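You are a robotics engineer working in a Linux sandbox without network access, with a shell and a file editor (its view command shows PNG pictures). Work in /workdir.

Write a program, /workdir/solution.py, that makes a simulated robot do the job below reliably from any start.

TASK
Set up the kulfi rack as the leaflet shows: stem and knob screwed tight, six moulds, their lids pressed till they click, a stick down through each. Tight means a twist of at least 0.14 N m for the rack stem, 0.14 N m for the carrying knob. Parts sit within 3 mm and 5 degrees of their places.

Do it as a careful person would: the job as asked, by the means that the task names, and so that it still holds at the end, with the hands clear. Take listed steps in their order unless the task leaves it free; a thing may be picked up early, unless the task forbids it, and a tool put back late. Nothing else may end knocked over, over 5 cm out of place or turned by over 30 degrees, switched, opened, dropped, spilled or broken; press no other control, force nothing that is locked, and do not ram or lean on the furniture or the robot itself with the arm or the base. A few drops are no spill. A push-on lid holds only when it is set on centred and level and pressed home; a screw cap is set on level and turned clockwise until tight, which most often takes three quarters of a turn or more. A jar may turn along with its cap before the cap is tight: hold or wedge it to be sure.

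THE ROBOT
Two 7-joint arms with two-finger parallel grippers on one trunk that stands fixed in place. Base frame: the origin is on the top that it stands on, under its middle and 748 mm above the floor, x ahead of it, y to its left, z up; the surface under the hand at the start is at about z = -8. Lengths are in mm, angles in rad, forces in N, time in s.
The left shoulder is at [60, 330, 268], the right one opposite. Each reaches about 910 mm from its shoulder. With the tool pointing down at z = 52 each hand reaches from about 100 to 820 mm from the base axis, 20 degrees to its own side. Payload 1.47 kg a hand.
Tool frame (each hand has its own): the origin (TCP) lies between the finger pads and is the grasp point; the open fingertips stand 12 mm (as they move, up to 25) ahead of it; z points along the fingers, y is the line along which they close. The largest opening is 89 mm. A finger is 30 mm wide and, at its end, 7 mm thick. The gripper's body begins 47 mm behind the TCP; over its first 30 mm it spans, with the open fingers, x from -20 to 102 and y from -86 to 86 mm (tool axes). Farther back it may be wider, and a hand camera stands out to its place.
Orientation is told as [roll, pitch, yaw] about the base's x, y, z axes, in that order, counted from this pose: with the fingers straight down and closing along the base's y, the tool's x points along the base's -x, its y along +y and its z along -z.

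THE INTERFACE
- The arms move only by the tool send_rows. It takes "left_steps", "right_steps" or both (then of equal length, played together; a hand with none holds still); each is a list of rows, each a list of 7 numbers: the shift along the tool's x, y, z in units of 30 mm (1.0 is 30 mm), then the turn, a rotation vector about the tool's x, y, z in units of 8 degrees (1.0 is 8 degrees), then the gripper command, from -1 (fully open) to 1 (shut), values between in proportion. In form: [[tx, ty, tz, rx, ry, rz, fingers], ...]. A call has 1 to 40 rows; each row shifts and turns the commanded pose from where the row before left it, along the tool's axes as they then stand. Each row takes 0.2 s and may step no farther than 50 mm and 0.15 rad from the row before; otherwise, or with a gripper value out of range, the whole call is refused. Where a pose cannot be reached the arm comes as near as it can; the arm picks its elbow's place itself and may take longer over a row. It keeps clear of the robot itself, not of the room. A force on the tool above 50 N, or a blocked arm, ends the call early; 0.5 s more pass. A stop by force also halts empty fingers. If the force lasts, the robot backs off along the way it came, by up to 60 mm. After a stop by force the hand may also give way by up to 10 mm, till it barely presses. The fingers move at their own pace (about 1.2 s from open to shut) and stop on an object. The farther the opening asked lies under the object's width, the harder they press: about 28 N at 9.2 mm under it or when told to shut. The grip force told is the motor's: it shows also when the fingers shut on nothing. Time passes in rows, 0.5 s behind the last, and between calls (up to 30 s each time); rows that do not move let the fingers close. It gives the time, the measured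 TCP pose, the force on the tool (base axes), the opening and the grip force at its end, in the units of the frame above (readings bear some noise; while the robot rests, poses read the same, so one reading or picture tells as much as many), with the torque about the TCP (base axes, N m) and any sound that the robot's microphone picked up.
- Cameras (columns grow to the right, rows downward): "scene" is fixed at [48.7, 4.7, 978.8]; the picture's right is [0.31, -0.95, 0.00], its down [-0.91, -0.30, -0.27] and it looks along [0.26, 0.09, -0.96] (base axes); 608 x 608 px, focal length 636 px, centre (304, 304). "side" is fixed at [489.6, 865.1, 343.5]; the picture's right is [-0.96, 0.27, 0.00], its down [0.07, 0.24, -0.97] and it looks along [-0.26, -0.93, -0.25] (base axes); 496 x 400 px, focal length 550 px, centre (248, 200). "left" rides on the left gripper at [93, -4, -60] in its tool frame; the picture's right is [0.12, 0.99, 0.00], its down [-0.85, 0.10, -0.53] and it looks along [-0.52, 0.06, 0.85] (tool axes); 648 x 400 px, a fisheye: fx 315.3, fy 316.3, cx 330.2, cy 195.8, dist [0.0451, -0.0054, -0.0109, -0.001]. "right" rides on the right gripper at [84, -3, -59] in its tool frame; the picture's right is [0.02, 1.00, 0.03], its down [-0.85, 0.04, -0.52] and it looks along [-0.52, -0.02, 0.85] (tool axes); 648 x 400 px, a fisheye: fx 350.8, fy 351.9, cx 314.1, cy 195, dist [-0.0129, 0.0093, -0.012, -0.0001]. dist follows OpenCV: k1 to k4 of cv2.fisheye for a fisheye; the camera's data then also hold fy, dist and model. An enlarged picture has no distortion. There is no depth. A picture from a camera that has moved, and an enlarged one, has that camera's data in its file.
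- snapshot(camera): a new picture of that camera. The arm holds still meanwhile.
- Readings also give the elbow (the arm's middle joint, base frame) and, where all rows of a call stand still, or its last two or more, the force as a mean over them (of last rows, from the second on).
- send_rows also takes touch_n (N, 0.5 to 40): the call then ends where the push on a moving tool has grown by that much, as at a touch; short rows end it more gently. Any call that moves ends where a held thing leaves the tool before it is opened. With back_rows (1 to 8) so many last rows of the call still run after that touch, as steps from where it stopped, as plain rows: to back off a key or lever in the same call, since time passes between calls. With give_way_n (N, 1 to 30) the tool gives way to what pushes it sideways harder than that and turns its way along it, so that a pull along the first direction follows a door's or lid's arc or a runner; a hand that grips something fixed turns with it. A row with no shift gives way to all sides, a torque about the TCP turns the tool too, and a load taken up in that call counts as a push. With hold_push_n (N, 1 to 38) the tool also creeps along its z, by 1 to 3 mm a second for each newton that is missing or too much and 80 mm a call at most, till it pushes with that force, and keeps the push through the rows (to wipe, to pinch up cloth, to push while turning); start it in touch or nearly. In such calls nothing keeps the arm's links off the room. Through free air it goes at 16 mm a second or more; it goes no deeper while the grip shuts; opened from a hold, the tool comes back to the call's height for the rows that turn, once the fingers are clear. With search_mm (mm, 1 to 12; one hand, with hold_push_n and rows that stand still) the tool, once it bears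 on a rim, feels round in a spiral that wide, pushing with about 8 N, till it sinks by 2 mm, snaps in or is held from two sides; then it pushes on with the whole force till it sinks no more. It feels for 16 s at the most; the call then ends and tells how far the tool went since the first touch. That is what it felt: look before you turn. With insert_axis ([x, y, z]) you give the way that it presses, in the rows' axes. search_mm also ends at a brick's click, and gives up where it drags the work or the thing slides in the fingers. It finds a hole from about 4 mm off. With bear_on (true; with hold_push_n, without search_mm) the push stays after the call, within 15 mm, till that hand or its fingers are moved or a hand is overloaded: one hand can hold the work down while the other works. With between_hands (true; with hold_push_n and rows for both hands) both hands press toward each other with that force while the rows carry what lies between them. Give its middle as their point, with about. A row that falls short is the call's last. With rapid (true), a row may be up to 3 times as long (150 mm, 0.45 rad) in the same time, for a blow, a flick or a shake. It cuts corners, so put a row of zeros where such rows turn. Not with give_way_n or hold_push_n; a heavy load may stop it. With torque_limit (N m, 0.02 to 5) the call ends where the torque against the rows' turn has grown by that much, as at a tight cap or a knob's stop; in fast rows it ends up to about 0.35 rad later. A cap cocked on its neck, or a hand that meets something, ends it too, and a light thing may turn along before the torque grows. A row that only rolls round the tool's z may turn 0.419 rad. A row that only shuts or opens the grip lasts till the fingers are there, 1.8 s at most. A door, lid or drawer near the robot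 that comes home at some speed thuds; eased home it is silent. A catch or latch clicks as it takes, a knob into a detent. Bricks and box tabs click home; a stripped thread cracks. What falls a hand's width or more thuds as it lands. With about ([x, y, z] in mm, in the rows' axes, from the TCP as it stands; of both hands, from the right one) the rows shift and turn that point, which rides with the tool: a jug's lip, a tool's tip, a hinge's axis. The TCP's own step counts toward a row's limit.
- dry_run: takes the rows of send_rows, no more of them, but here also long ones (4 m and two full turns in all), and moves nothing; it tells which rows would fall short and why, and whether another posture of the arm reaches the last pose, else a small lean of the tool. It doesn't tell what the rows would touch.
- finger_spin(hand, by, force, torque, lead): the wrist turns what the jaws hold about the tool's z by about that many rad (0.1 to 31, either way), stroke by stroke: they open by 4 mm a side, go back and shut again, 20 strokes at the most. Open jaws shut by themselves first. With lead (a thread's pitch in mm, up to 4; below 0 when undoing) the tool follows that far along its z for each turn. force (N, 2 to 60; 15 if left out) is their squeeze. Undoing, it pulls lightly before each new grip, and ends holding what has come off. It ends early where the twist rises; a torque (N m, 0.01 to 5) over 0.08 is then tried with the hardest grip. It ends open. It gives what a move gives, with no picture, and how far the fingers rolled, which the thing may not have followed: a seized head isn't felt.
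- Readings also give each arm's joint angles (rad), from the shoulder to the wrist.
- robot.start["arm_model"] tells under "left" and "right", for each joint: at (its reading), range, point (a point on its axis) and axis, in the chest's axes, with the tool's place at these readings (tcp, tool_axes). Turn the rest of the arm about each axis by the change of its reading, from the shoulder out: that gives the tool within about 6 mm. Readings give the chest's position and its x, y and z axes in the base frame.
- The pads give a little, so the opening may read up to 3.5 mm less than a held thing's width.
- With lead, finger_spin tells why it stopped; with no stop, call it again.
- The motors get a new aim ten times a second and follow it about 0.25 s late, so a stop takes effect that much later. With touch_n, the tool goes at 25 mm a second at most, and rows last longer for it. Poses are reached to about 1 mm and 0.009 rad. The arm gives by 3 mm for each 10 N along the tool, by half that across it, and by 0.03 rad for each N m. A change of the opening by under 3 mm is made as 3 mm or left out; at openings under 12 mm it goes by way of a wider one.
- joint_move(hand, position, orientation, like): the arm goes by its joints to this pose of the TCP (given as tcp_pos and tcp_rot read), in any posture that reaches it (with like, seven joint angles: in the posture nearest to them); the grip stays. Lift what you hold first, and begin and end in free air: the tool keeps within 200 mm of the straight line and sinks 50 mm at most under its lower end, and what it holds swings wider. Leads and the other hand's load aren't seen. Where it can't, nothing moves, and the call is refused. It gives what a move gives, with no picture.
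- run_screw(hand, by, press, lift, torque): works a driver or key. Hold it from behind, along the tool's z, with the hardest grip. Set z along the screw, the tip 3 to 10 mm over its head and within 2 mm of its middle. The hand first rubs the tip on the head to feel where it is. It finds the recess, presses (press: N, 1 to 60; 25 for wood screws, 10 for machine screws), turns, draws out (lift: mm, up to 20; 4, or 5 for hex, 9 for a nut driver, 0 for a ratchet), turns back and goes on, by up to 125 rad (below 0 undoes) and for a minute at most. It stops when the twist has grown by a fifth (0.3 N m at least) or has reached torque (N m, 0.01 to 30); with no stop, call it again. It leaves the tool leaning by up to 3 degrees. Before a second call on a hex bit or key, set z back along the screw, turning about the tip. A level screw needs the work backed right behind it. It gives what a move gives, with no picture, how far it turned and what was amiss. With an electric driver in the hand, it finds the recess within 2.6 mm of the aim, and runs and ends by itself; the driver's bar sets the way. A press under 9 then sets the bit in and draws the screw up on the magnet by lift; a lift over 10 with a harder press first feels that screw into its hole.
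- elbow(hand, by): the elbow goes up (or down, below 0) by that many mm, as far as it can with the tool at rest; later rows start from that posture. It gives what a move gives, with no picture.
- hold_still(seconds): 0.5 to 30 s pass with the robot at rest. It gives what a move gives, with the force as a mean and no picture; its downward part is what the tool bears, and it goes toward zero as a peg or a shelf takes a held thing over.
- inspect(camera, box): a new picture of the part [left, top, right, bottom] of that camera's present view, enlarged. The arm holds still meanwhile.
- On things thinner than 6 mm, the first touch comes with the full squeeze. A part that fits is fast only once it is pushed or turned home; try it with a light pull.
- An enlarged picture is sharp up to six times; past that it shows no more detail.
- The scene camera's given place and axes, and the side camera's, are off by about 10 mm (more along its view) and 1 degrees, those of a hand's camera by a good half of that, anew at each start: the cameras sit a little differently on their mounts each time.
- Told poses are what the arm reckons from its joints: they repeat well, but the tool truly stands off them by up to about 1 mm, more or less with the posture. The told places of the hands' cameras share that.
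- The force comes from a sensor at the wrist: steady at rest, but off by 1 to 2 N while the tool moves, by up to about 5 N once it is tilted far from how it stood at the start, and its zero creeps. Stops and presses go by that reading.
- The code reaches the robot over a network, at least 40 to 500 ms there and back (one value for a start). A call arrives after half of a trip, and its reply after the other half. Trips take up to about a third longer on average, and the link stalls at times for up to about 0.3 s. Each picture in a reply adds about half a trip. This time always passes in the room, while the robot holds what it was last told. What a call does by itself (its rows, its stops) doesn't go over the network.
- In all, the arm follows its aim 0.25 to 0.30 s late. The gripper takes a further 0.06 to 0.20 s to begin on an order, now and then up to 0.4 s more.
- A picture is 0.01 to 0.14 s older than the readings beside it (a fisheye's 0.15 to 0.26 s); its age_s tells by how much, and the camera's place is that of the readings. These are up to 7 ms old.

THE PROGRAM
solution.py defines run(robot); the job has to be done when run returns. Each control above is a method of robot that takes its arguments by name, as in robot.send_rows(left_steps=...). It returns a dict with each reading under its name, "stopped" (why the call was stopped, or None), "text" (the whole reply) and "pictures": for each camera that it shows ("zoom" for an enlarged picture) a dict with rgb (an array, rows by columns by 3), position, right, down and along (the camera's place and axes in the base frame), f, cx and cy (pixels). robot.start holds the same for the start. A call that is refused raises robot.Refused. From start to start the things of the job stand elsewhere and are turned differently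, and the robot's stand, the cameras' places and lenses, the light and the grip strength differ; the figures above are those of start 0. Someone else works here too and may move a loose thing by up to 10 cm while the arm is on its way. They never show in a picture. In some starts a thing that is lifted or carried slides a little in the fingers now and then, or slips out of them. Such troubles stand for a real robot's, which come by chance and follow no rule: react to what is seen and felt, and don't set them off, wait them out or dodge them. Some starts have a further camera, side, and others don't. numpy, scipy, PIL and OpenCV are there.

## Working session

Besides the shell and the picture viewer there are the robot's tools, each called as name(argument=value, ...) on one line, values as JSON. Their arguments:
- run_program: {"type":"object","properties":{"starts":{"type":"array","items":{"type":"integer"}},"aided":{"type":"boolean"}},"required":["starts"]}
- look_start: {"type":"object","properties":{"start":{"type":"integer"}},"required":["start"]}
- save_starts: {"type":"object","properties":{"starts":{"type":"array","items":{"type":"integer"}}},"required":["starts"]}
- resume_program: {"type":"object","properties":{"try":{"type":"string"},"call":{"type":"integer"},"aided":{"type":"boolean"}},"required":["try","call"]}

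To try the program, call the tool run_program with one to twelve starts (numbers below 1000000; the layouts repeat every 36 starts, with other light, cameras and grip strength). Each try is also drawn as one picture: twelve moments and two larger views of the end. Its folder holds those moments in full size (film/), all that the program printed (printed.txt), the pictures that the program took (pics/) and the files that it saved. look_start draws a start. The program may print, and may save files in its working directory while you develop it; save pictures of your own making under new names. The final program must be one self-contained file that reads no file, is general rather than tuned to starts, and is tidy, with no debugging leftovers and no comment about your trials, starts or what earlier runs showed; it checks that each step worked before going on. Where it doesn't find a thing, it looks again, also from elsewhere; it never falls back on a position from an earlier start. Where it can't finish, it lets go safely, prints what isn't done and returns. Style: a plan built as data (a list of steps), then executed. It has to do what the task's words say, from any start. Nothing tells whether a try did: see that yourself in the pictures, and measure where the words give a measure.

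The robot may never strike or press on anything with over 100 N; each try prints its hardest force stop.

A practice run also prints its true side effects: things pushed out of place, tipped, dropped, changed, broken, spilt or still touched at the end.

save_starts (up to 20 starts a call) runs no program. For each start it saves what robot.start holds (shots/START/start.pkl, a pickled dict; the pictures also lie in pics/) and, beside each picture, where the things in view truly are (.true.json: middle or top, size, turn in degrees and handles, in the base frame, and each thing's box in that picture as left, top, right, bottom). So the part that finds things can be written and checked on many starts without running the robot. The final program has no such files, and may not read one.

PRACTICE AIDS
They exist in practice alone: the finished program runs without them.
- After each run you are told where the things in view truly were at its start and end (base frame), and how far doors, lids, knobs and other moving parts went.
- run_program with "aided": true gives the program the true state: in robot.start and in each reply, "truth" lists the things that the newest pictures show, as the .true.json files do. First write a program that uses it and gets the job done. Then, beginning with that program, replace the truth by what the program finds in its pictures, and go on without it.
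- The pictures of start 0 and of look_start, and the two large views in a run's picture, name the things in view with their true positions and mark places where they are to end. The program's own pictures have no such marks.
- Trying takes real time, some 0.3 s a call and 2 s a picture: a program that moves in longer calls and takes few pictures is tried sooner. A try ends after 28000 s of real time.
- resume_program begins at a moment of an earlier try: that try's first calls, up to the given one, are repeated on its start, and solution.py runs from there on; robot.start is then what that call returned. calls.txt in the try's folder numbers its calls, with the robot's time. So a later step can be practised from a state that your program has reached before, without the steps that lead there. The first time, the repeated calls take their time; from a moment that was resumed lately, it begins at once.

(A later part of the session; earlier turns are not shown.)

View /workdir/w/m0.png

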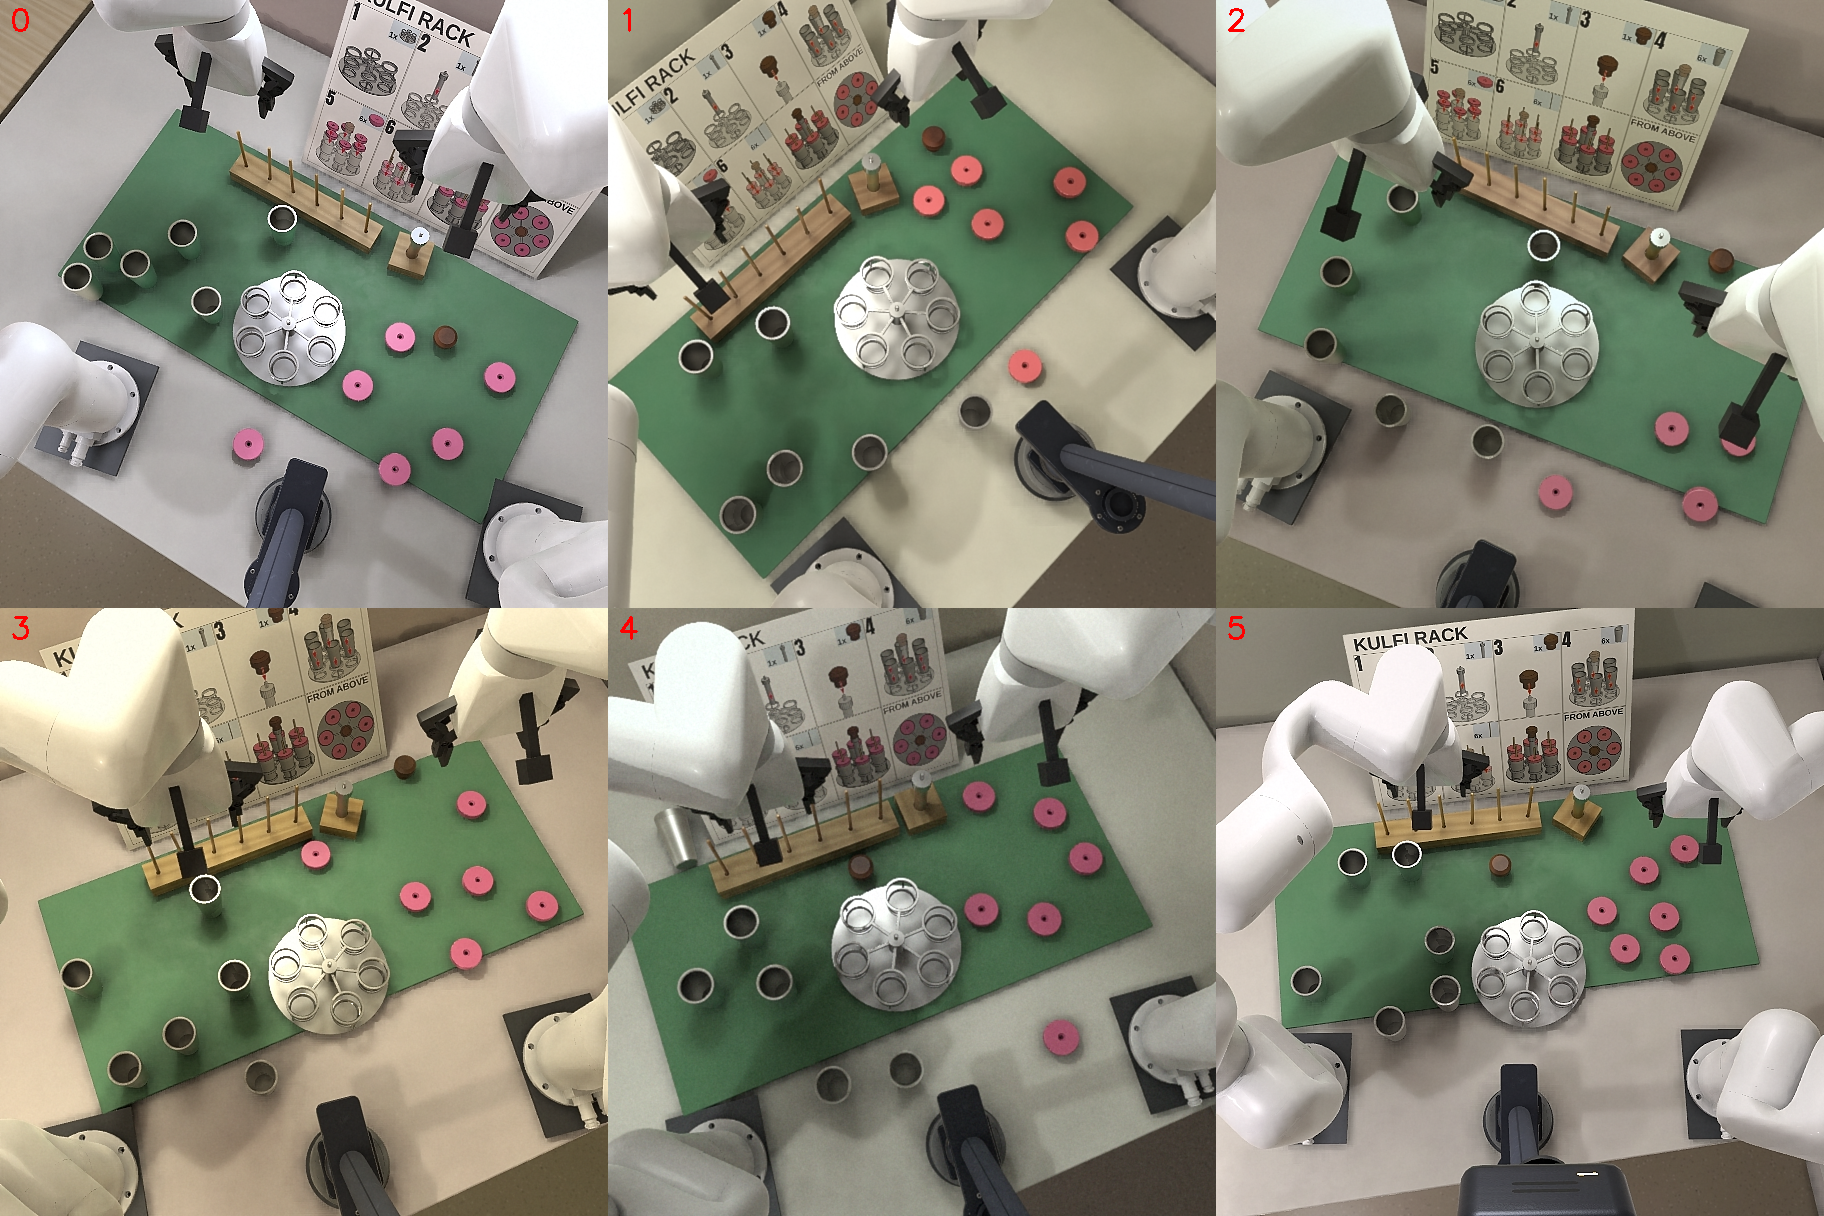

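View /workdir/w/m1.png

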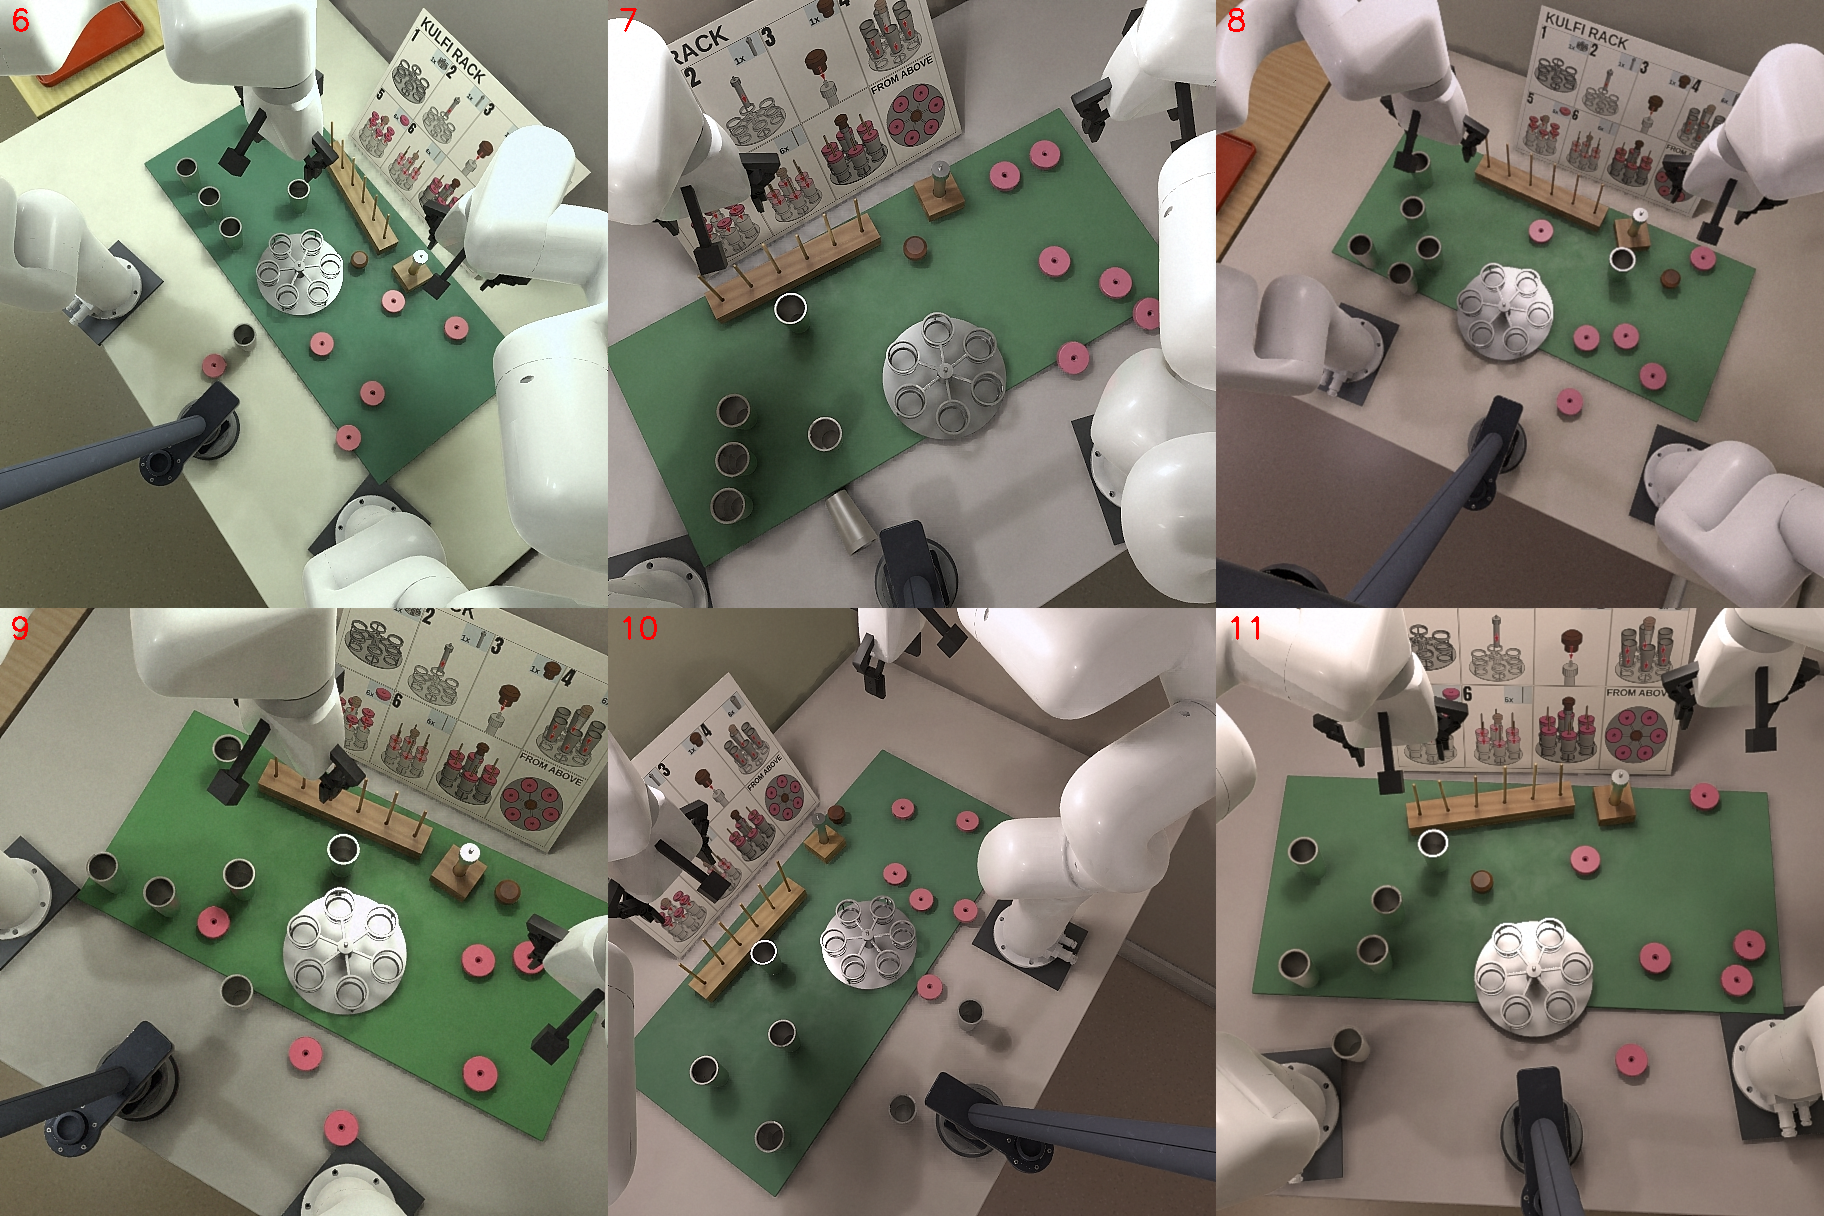

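View /workdir/w/m2.png

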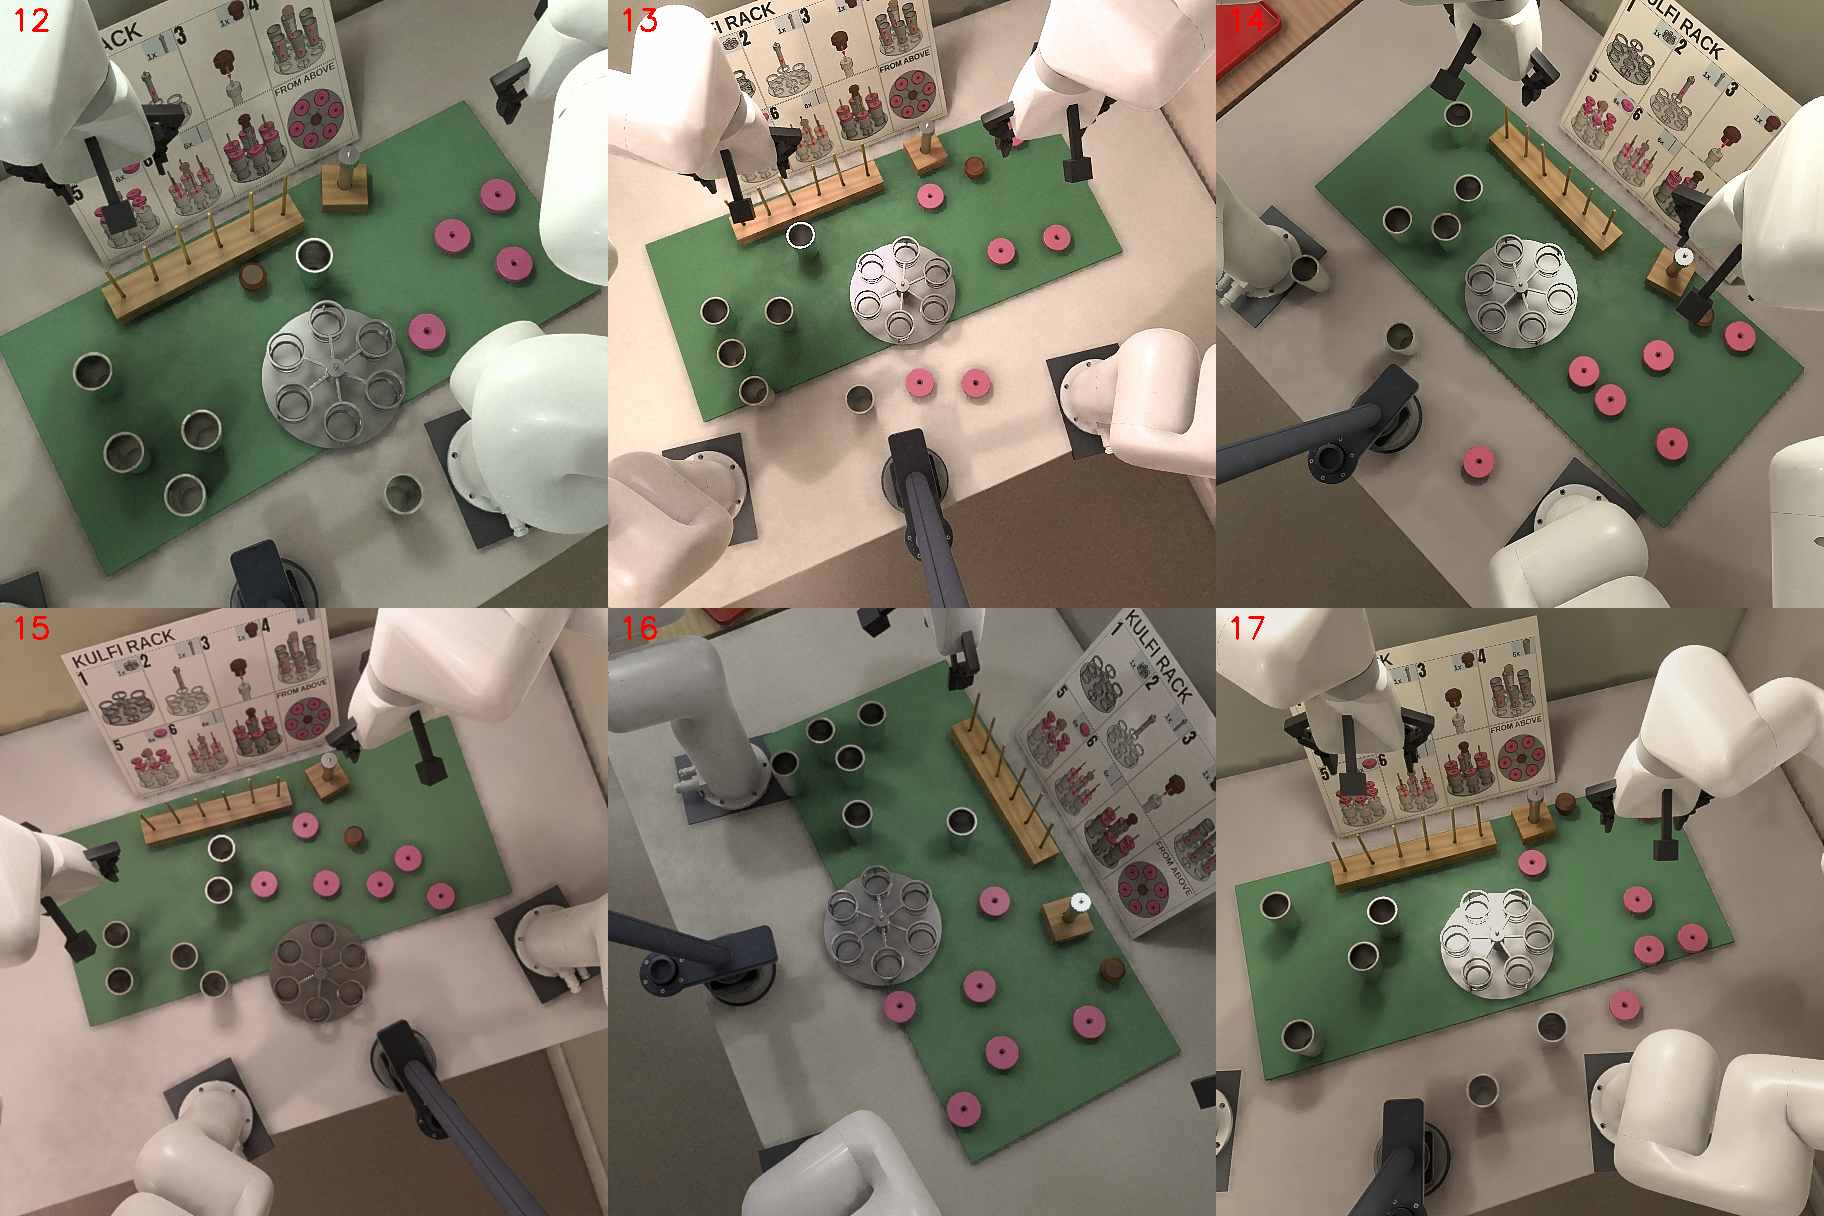

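```bash
cd /workdir; cat > w/truth.py <<'E'
import json,pickle
def truth(i):
    T={}
    for c in ['scene','left','right','side']:
        try:
            for t in json.load(open(f'/workdir/shots/{i}/pics/000_{c}.true.json'))['things']:
                T[(t['name'],tuple(t['centre']))]=t
        except FileNotFoundError: pass
    return list(T.values())
def start(i): return pickle.load(open(f'/workdir/shots/{i}/start.pkl','rb'))
E
cd w; python3 -c "
from truth import *
from collections import Counter
import numpy as np
allp={}
for i in range(36):
    T=truth(i)
    c=Counter(t['name'] for t in T)
    r=[t for t in T if t['name']=='mould rack'][0]
    print(i,r['centre'],r['size'][0],{k:v for k,v in c.items() if (k,v) not in [('mould rack',1),('kulfi mould',6),('bamboo stick',6),('rack stem',1),('carrying knob',1),('mould lid',1)]},[(t['name'],t['centre'],t['tilt']) for t in T if t['tilt']>(3 if t['name']=='bamboo stick' else 0)])
    for t in T: allp.setdefault(t['name'],[]).append(t['centre'])
for k,v in allp.items(): print(k,np.min(v,0),np.max(v,0))
"
```

```text
0 [256.0, 92.0, 30.0] 174.0 {} []
1 [297.0, 25.0, 35.0] 181.0 {} []
2 [330.0, 68.0, 30.0] 173.0 {} []
3 [254.0, -40.0, 32.0] 171.0 {} []
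4 [295.0, 20.0, 36.0] 193.0 {} [('kulfi mould', [545.0, 304.0, 15.0], 85)]
5 [238.0, -20.0, 37.0] 187.0 {} []
6 [326.0, 74.0, 31.0] 168.0 {} []
7 [247.0, -113.0, 36.0] 173.0 {} [('kulfi mould', [97.0, 64.0, 17.0], 85), ('mould lid', [254.0, -419.0, 11.0], 20)]
8 [237.0, 78.0, 37.0] 188.0 {} []
9 [324.0, -99.0, 32.0] 177.0 {} []
10 [297.0, -167.0, 34.0] 169.0 {} []
11 [213.0, -9.0, 32.0] 166.0 {} []
12 [242.0, -173.0, 36.0] 193.0 {} []
13 [310.0, -52.0, 38.0] 183.0 {} [('bamboo stick', [523.0, 9.0, 75.0], 4)]
14 [288.0, -36.0, 37.0] 183.0 {} []
15 [198.0, 58.0, 30.0] 178.0 {} [('mould rack', [198.0, 58.0, 30.0], 4)]
16 [230.0, 3.0, 37.0] 183.0 {} []
17 [324.0, -136.0, 40.0] 185.0 {} []
18 [204.0, 94.0, 28.0] 178.0 {} [('mould rack', [204.0, 94.0, 28.0], 4), ('kulfi mould', [186.0, 220.0, 9.0], 85)]
19 [343.0, -96.0, 33.0] 168.0 {} []
20 [331.0, -141.0, 35.0] 168.0 {} []
21 [268.0, -85.0, 28.0] 169.0 {} []
22 [307.0, 86.0, 36.0] 173.0 {} []
23 [276.0, -44.0, 35.0] 190.0 {} []
24 [274.0, 90.0, 36.0] 171.0 {} []
25 [295.0, -26.0, 33.0] 184.0 {} [('bamboo stick', [492.0, -2.0, 71.0], 4)]
26 [323.0, 48.0, 29.0] 169.0 {} [('kulfi mould', [220.0, 359.0, 9.0], 85), ('kulfi mould', [211.0, 299.0, 10.0], 85)]
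27 [184.0, 96.0, 33.0] 171.0 {} []
28 [314.0, 54.0, 29.0] 174.0 {} []
29 [317.0, -7.0, 34.0] 190.0 {} []
30 [306.0, -52.0, 30.0] 176.0 {} [('kulfi mould', [222.0, 254.0, 10.0], 85)]
31 [259.0, -94.0, 38.0] 190.0 {} []
32 [226.0, 12.0, 29.0] 170.0 {} [('mould lid', [154.0, -223.0, 3.0], 14)]
33 [298.0, 101.0, 38.0] 176.0 {} []
34 [331.0, -14.0, 40.0] 182.0 {} [('mould lid', [237.0, -259.0, 9.0], 1)]
35 [303.0, -36.0, 36.0] 183.0 {} []
mould rack [ 184. -173.   28.] [343. 101.  40.]
kulfi mould [  41. -211.    9.] [549. 460.  48.]
bamboo stick [ 391. -189.   62.] [562. 286.  78.]
rack stem [ 372. -295.   54.] [557.  -8.  69.]
carrying knob [ 315. -358.   13.] [579. 111.  24.]
mould lid [  41. -480.   -1.] [350. 179.  13.]
```

View /workdir/w/m3.png

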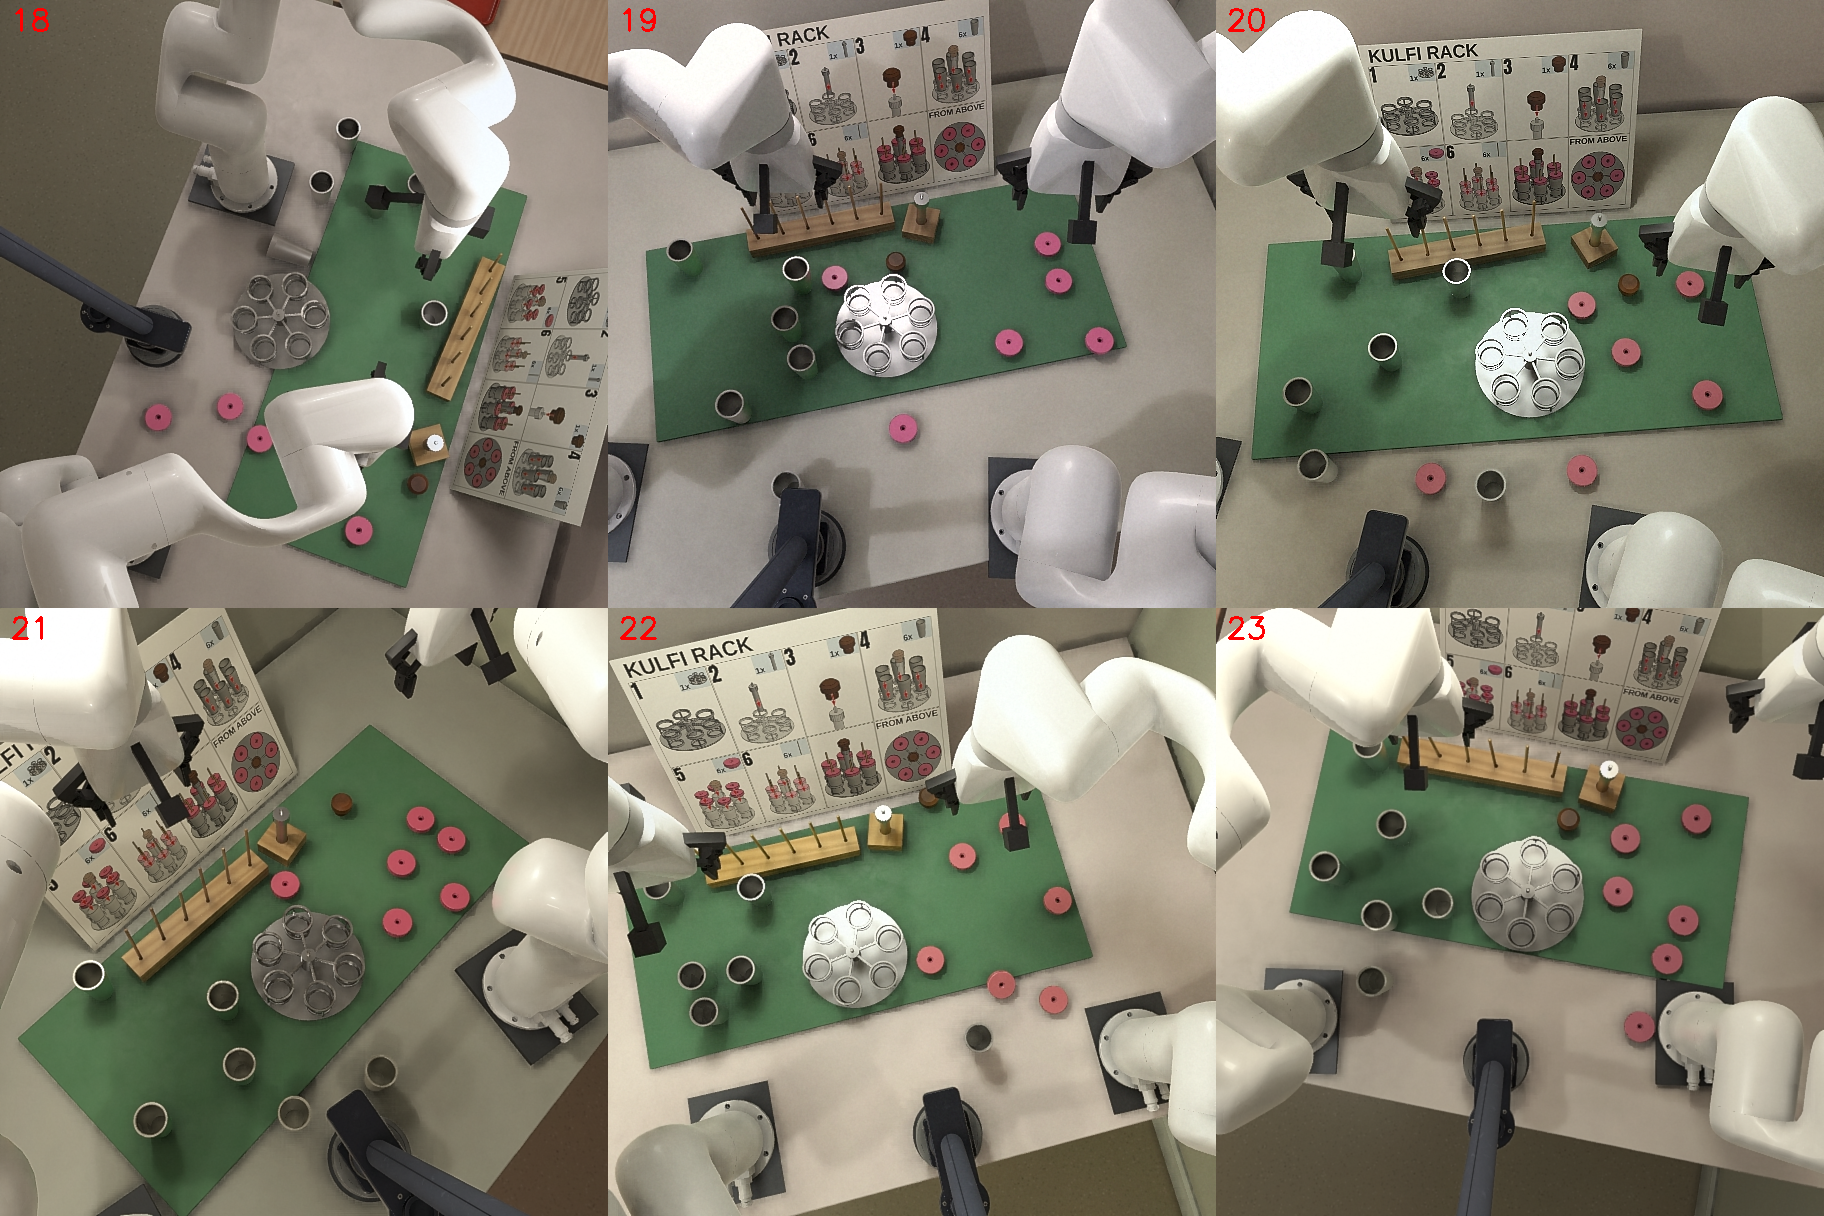

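View /workdir/w/m4.png

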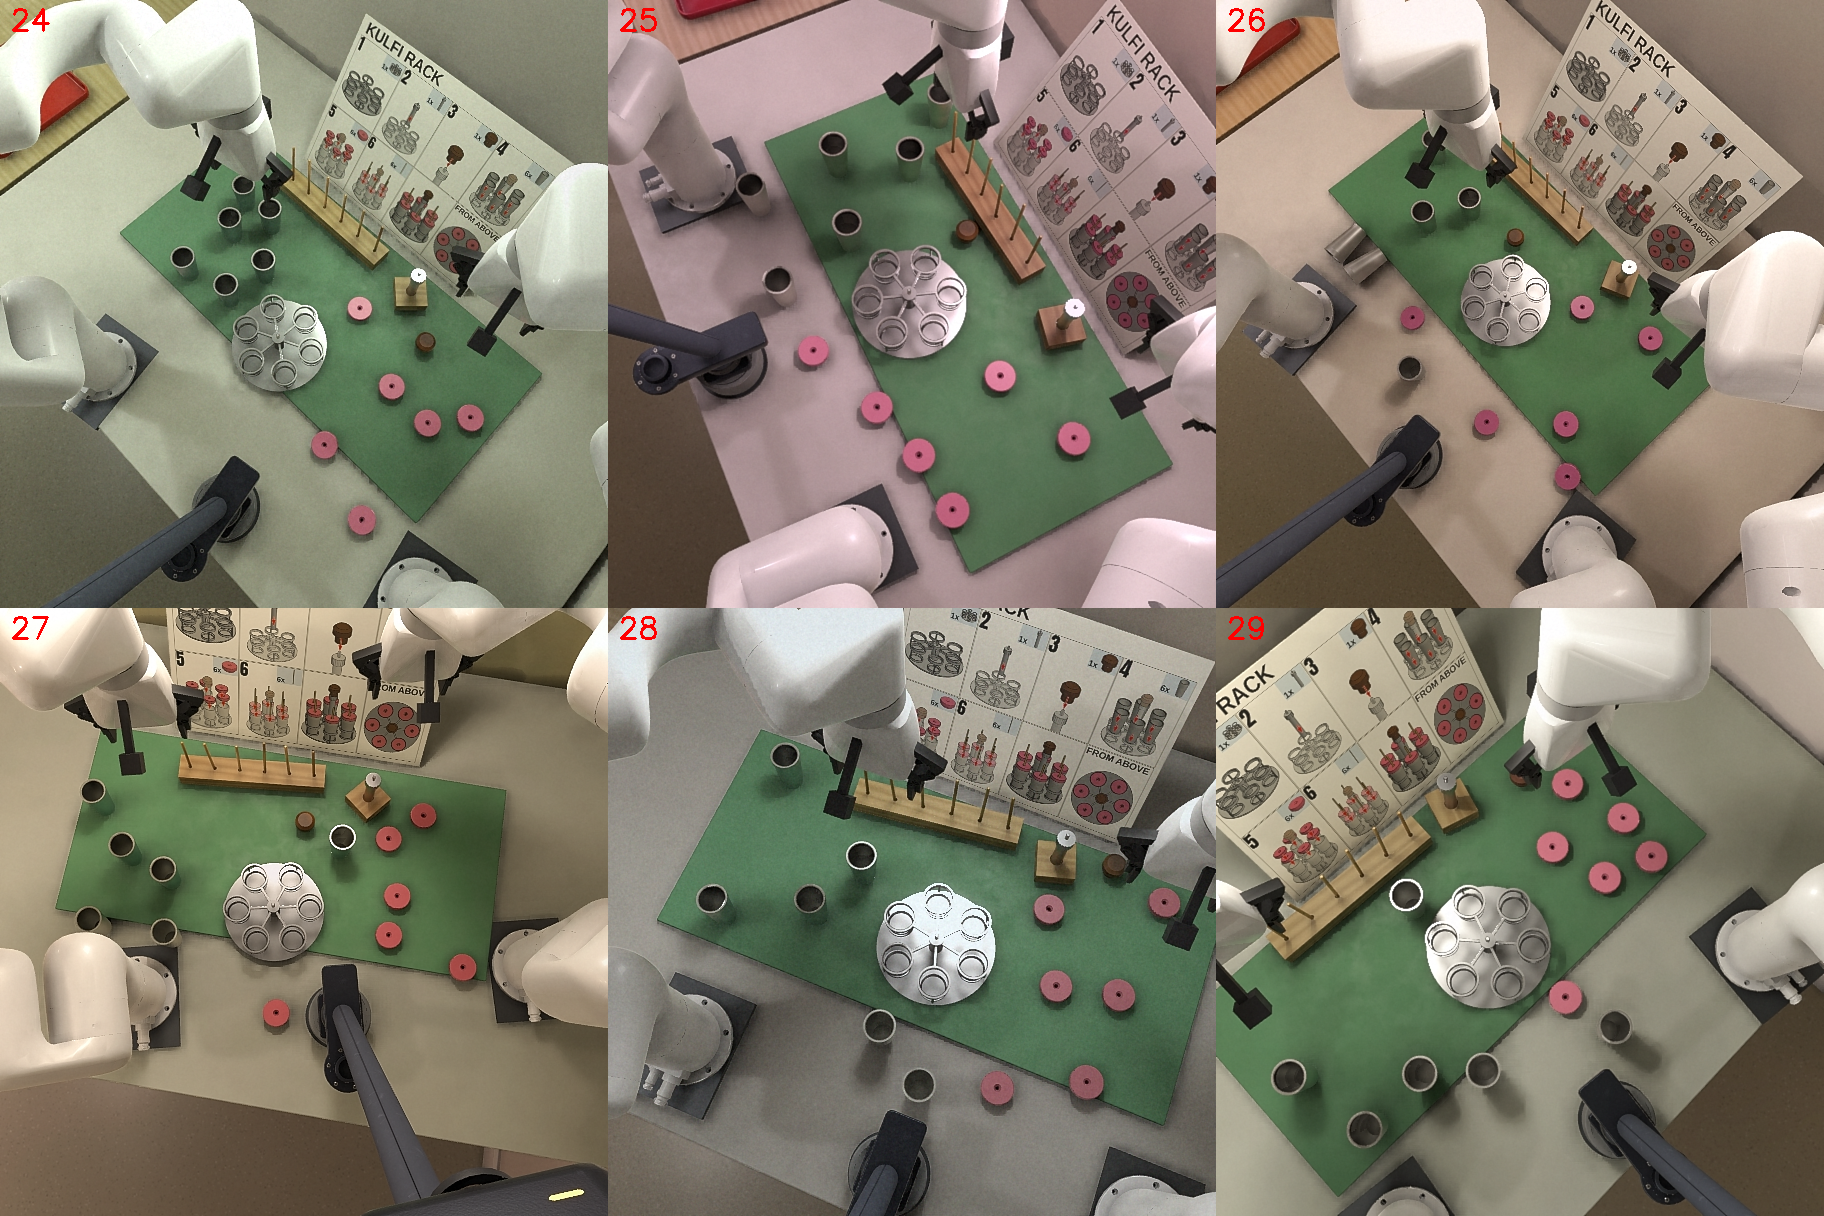

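View /workdir/w/m5.png

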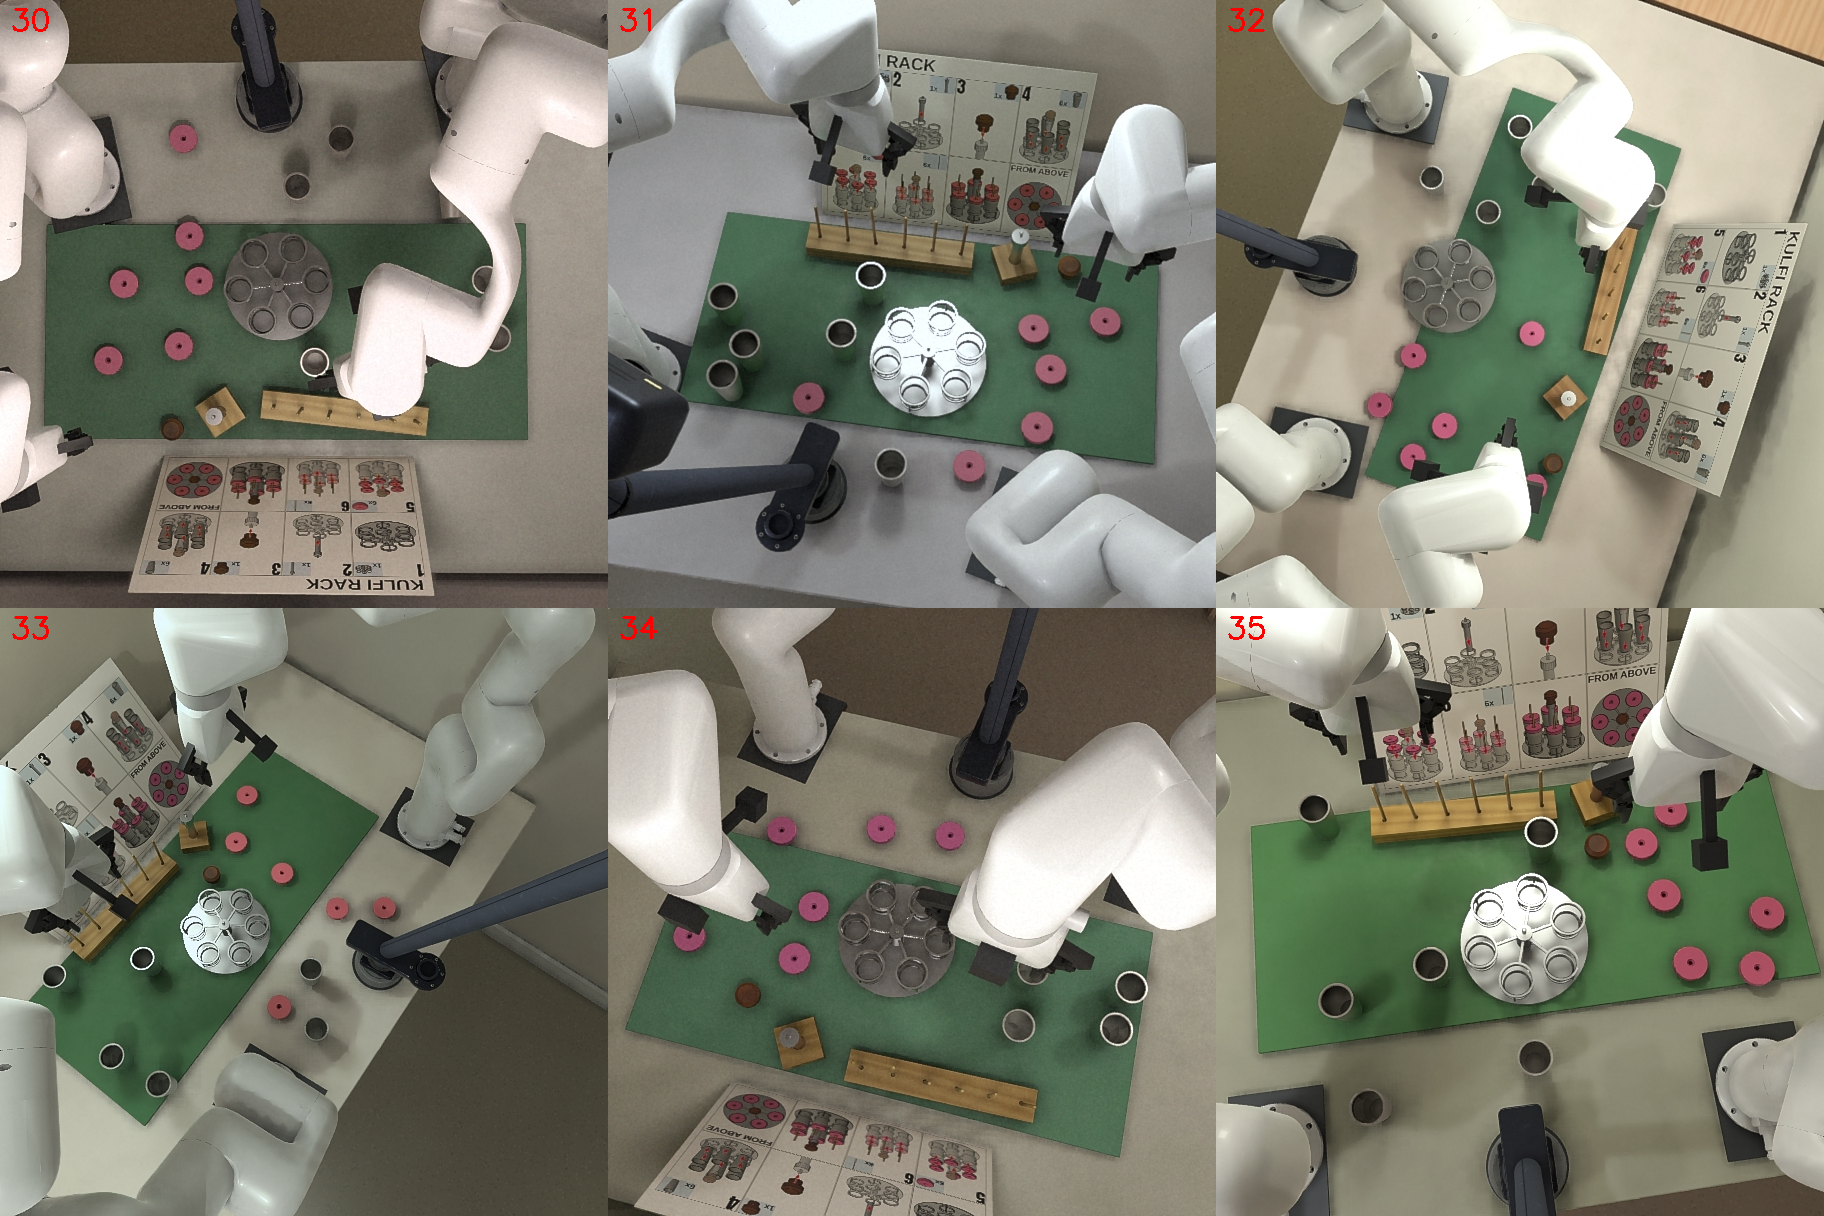

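```bash
cd /workdir; cat > w/base.py <<'E'
import numpy as np, time, pickle, os, json
from scipy.spatial.transform import Rotation as Rot
R0=np.diag([-1.,1,-1])
def Rm(rpy): return Rot.from_euler('xyz',rpy).as_matrix()@R0
def down(yaw): return Rm([0,0,yaw])
class B:
    def __init__(s,robot):
        s.r=robot; s.last=robot.start; s.g={h:1-2*min(89,robot.start[h+'_width'])/89 if robot.start[h+'_finger_force']<3 else 1. for h in('left','right')}
    def call(s,name,**k):
        t=time.time(); o=getattr(s.r,name)(**k)
        if 'left_tcp_pos' in o: s.last=o
        s.dt=time.time()-t
        return o
    def pose(s,h): return np.array(s.last[h+'_tcp_pos'],float),Rm(s.last[h+'_tcp_rot'])
    def rows(s,h,p,R,step=40,g=None):
        p0,Ra=s.pose(h)
        if R is None: R=Ra
        if g is not None: s.g[h]=g
        p=np.array(p,float); rv=Rot.from_matrix(Ra.T@R).as_rotvec()
        n=int(max(1,np.ceil(np.linalg.norm(p-p0)/step),np.ceil(np.linalg.norm(rv)/0.14)))
        out=[];Rc=Ra
        for i in range(n):
            out.append([*(Rc.T@(p-p0)/n/30),*(rv/n/np.radians(8)),s.g[h]]); Rc=Rc@Rot.from_rotvec(rv/n).as_matrix()
        return [[float(x) for x in r] for r in out]
    def move(s,h,p,R=None,step=40,g=None,quiet=False,**k):
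        rows=s.rows(h,p,R,step,g)
        for i in range(0,len(rows),40):
            o=s.call('send_rows',**{h+'_steps':rows[i:i+40]},**k)
            if o['stopped']: break
        if not quiet: s.show(h,o,'move '+str(np.round(p,1)))
        return o
    def grip(s,h,w):
        s.g[h]=1-2*w/89
        o=s.call('send_rows',**{h+'_steps':[[0,0,0,0,0,0,s.g[h]]]}); s.show(h,o,'grip %s'%w); return o
    def show(s,h,o,tag=''):
        extra=[l for l in o['text'].split('\n') if not l.startswith(('left_','right_','chest','clock'))]
        print(tag,h,'t',o['clock'],o[h+'_tcp_pos'],o[h+'_tcp_rot'],'F',o[h+'_ft_force'],'T',o[h+'_ft_torque'],'w',o[h+'_width'],o[h+'_finger_force'],o['stopped'],extra,'%.1fs'%s.dt)
E
cat w/base.py > solution.py; cat >> solution.py <<'E'
def run(robot):
    b=B(robot)
    print(os.getcwd(), [a for a in dir(robot) if not a.startswith('_')])
    print(robot.start.get('truth'))
    o=b.move('left',[400,420,300],down(0))
    print(o.keys(), list(o['pictures'])); print(o['text'])
    o=b.move('right',[300,-350,300],down(0))
    o=b.call('snapshot',camera='scene'); print(o.keys(),o['text'],b.dt)
    o=b.call('inspect',camera='scene',box=[300,0,608,290]); print(o['text'],b.dt,{k:(v if k!='rgb' else v.shape) for k,v in o['pictures']['zoom'].items()})
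    o=b.call('inspect',camera='scene',box=[225,265,355,395])
    o=b.call('inspect',camera='side',box=[200,220,320,310])
    o=b.call('inspect',camera='side',box=[100,185,220,275])
    o=b.call('inspect',camera='side',box=[325,240,405,300])
    b.move('right',[256,92,150],down(0))
    o=b.call('snapshot',camera='right')
    o=b.call('inspect',camera='right',box=[220,100,420,300]); print(o['text'],b.dt,{k:(v if k!='rgb' else v.shape) for k,v in o['pictures']['zoom'].items()})
    o=b.call('inspect',camera='right',box=[0,0,648,400]); print(o['text'],b.dt,{k:(v if k!='rgb' else v.shape) for k,v in o['pictures']['zoom'].items()})
    print(o.get('truth'))
    b.move('right',[315,-110,150],down(0))
    b.move('right',[315,-110,80],down(0))
    o=b.call('snapshot',camera='right')
    o=b.call('inspect',camera='right',box=[200,100,480,300])
    print(o.get('truth'))
    for w in (70,50,30,15,0,89):
        b.grip('right',w)
        if w in (50,0): b.call('snapshot',camera='right')
    o=b.call('dry_run',right_steps=[[10,0,0,0,0,0,-1],[0,0,0,0,0,30,-1]]); print(o)
E
```

```text
(no output)
```

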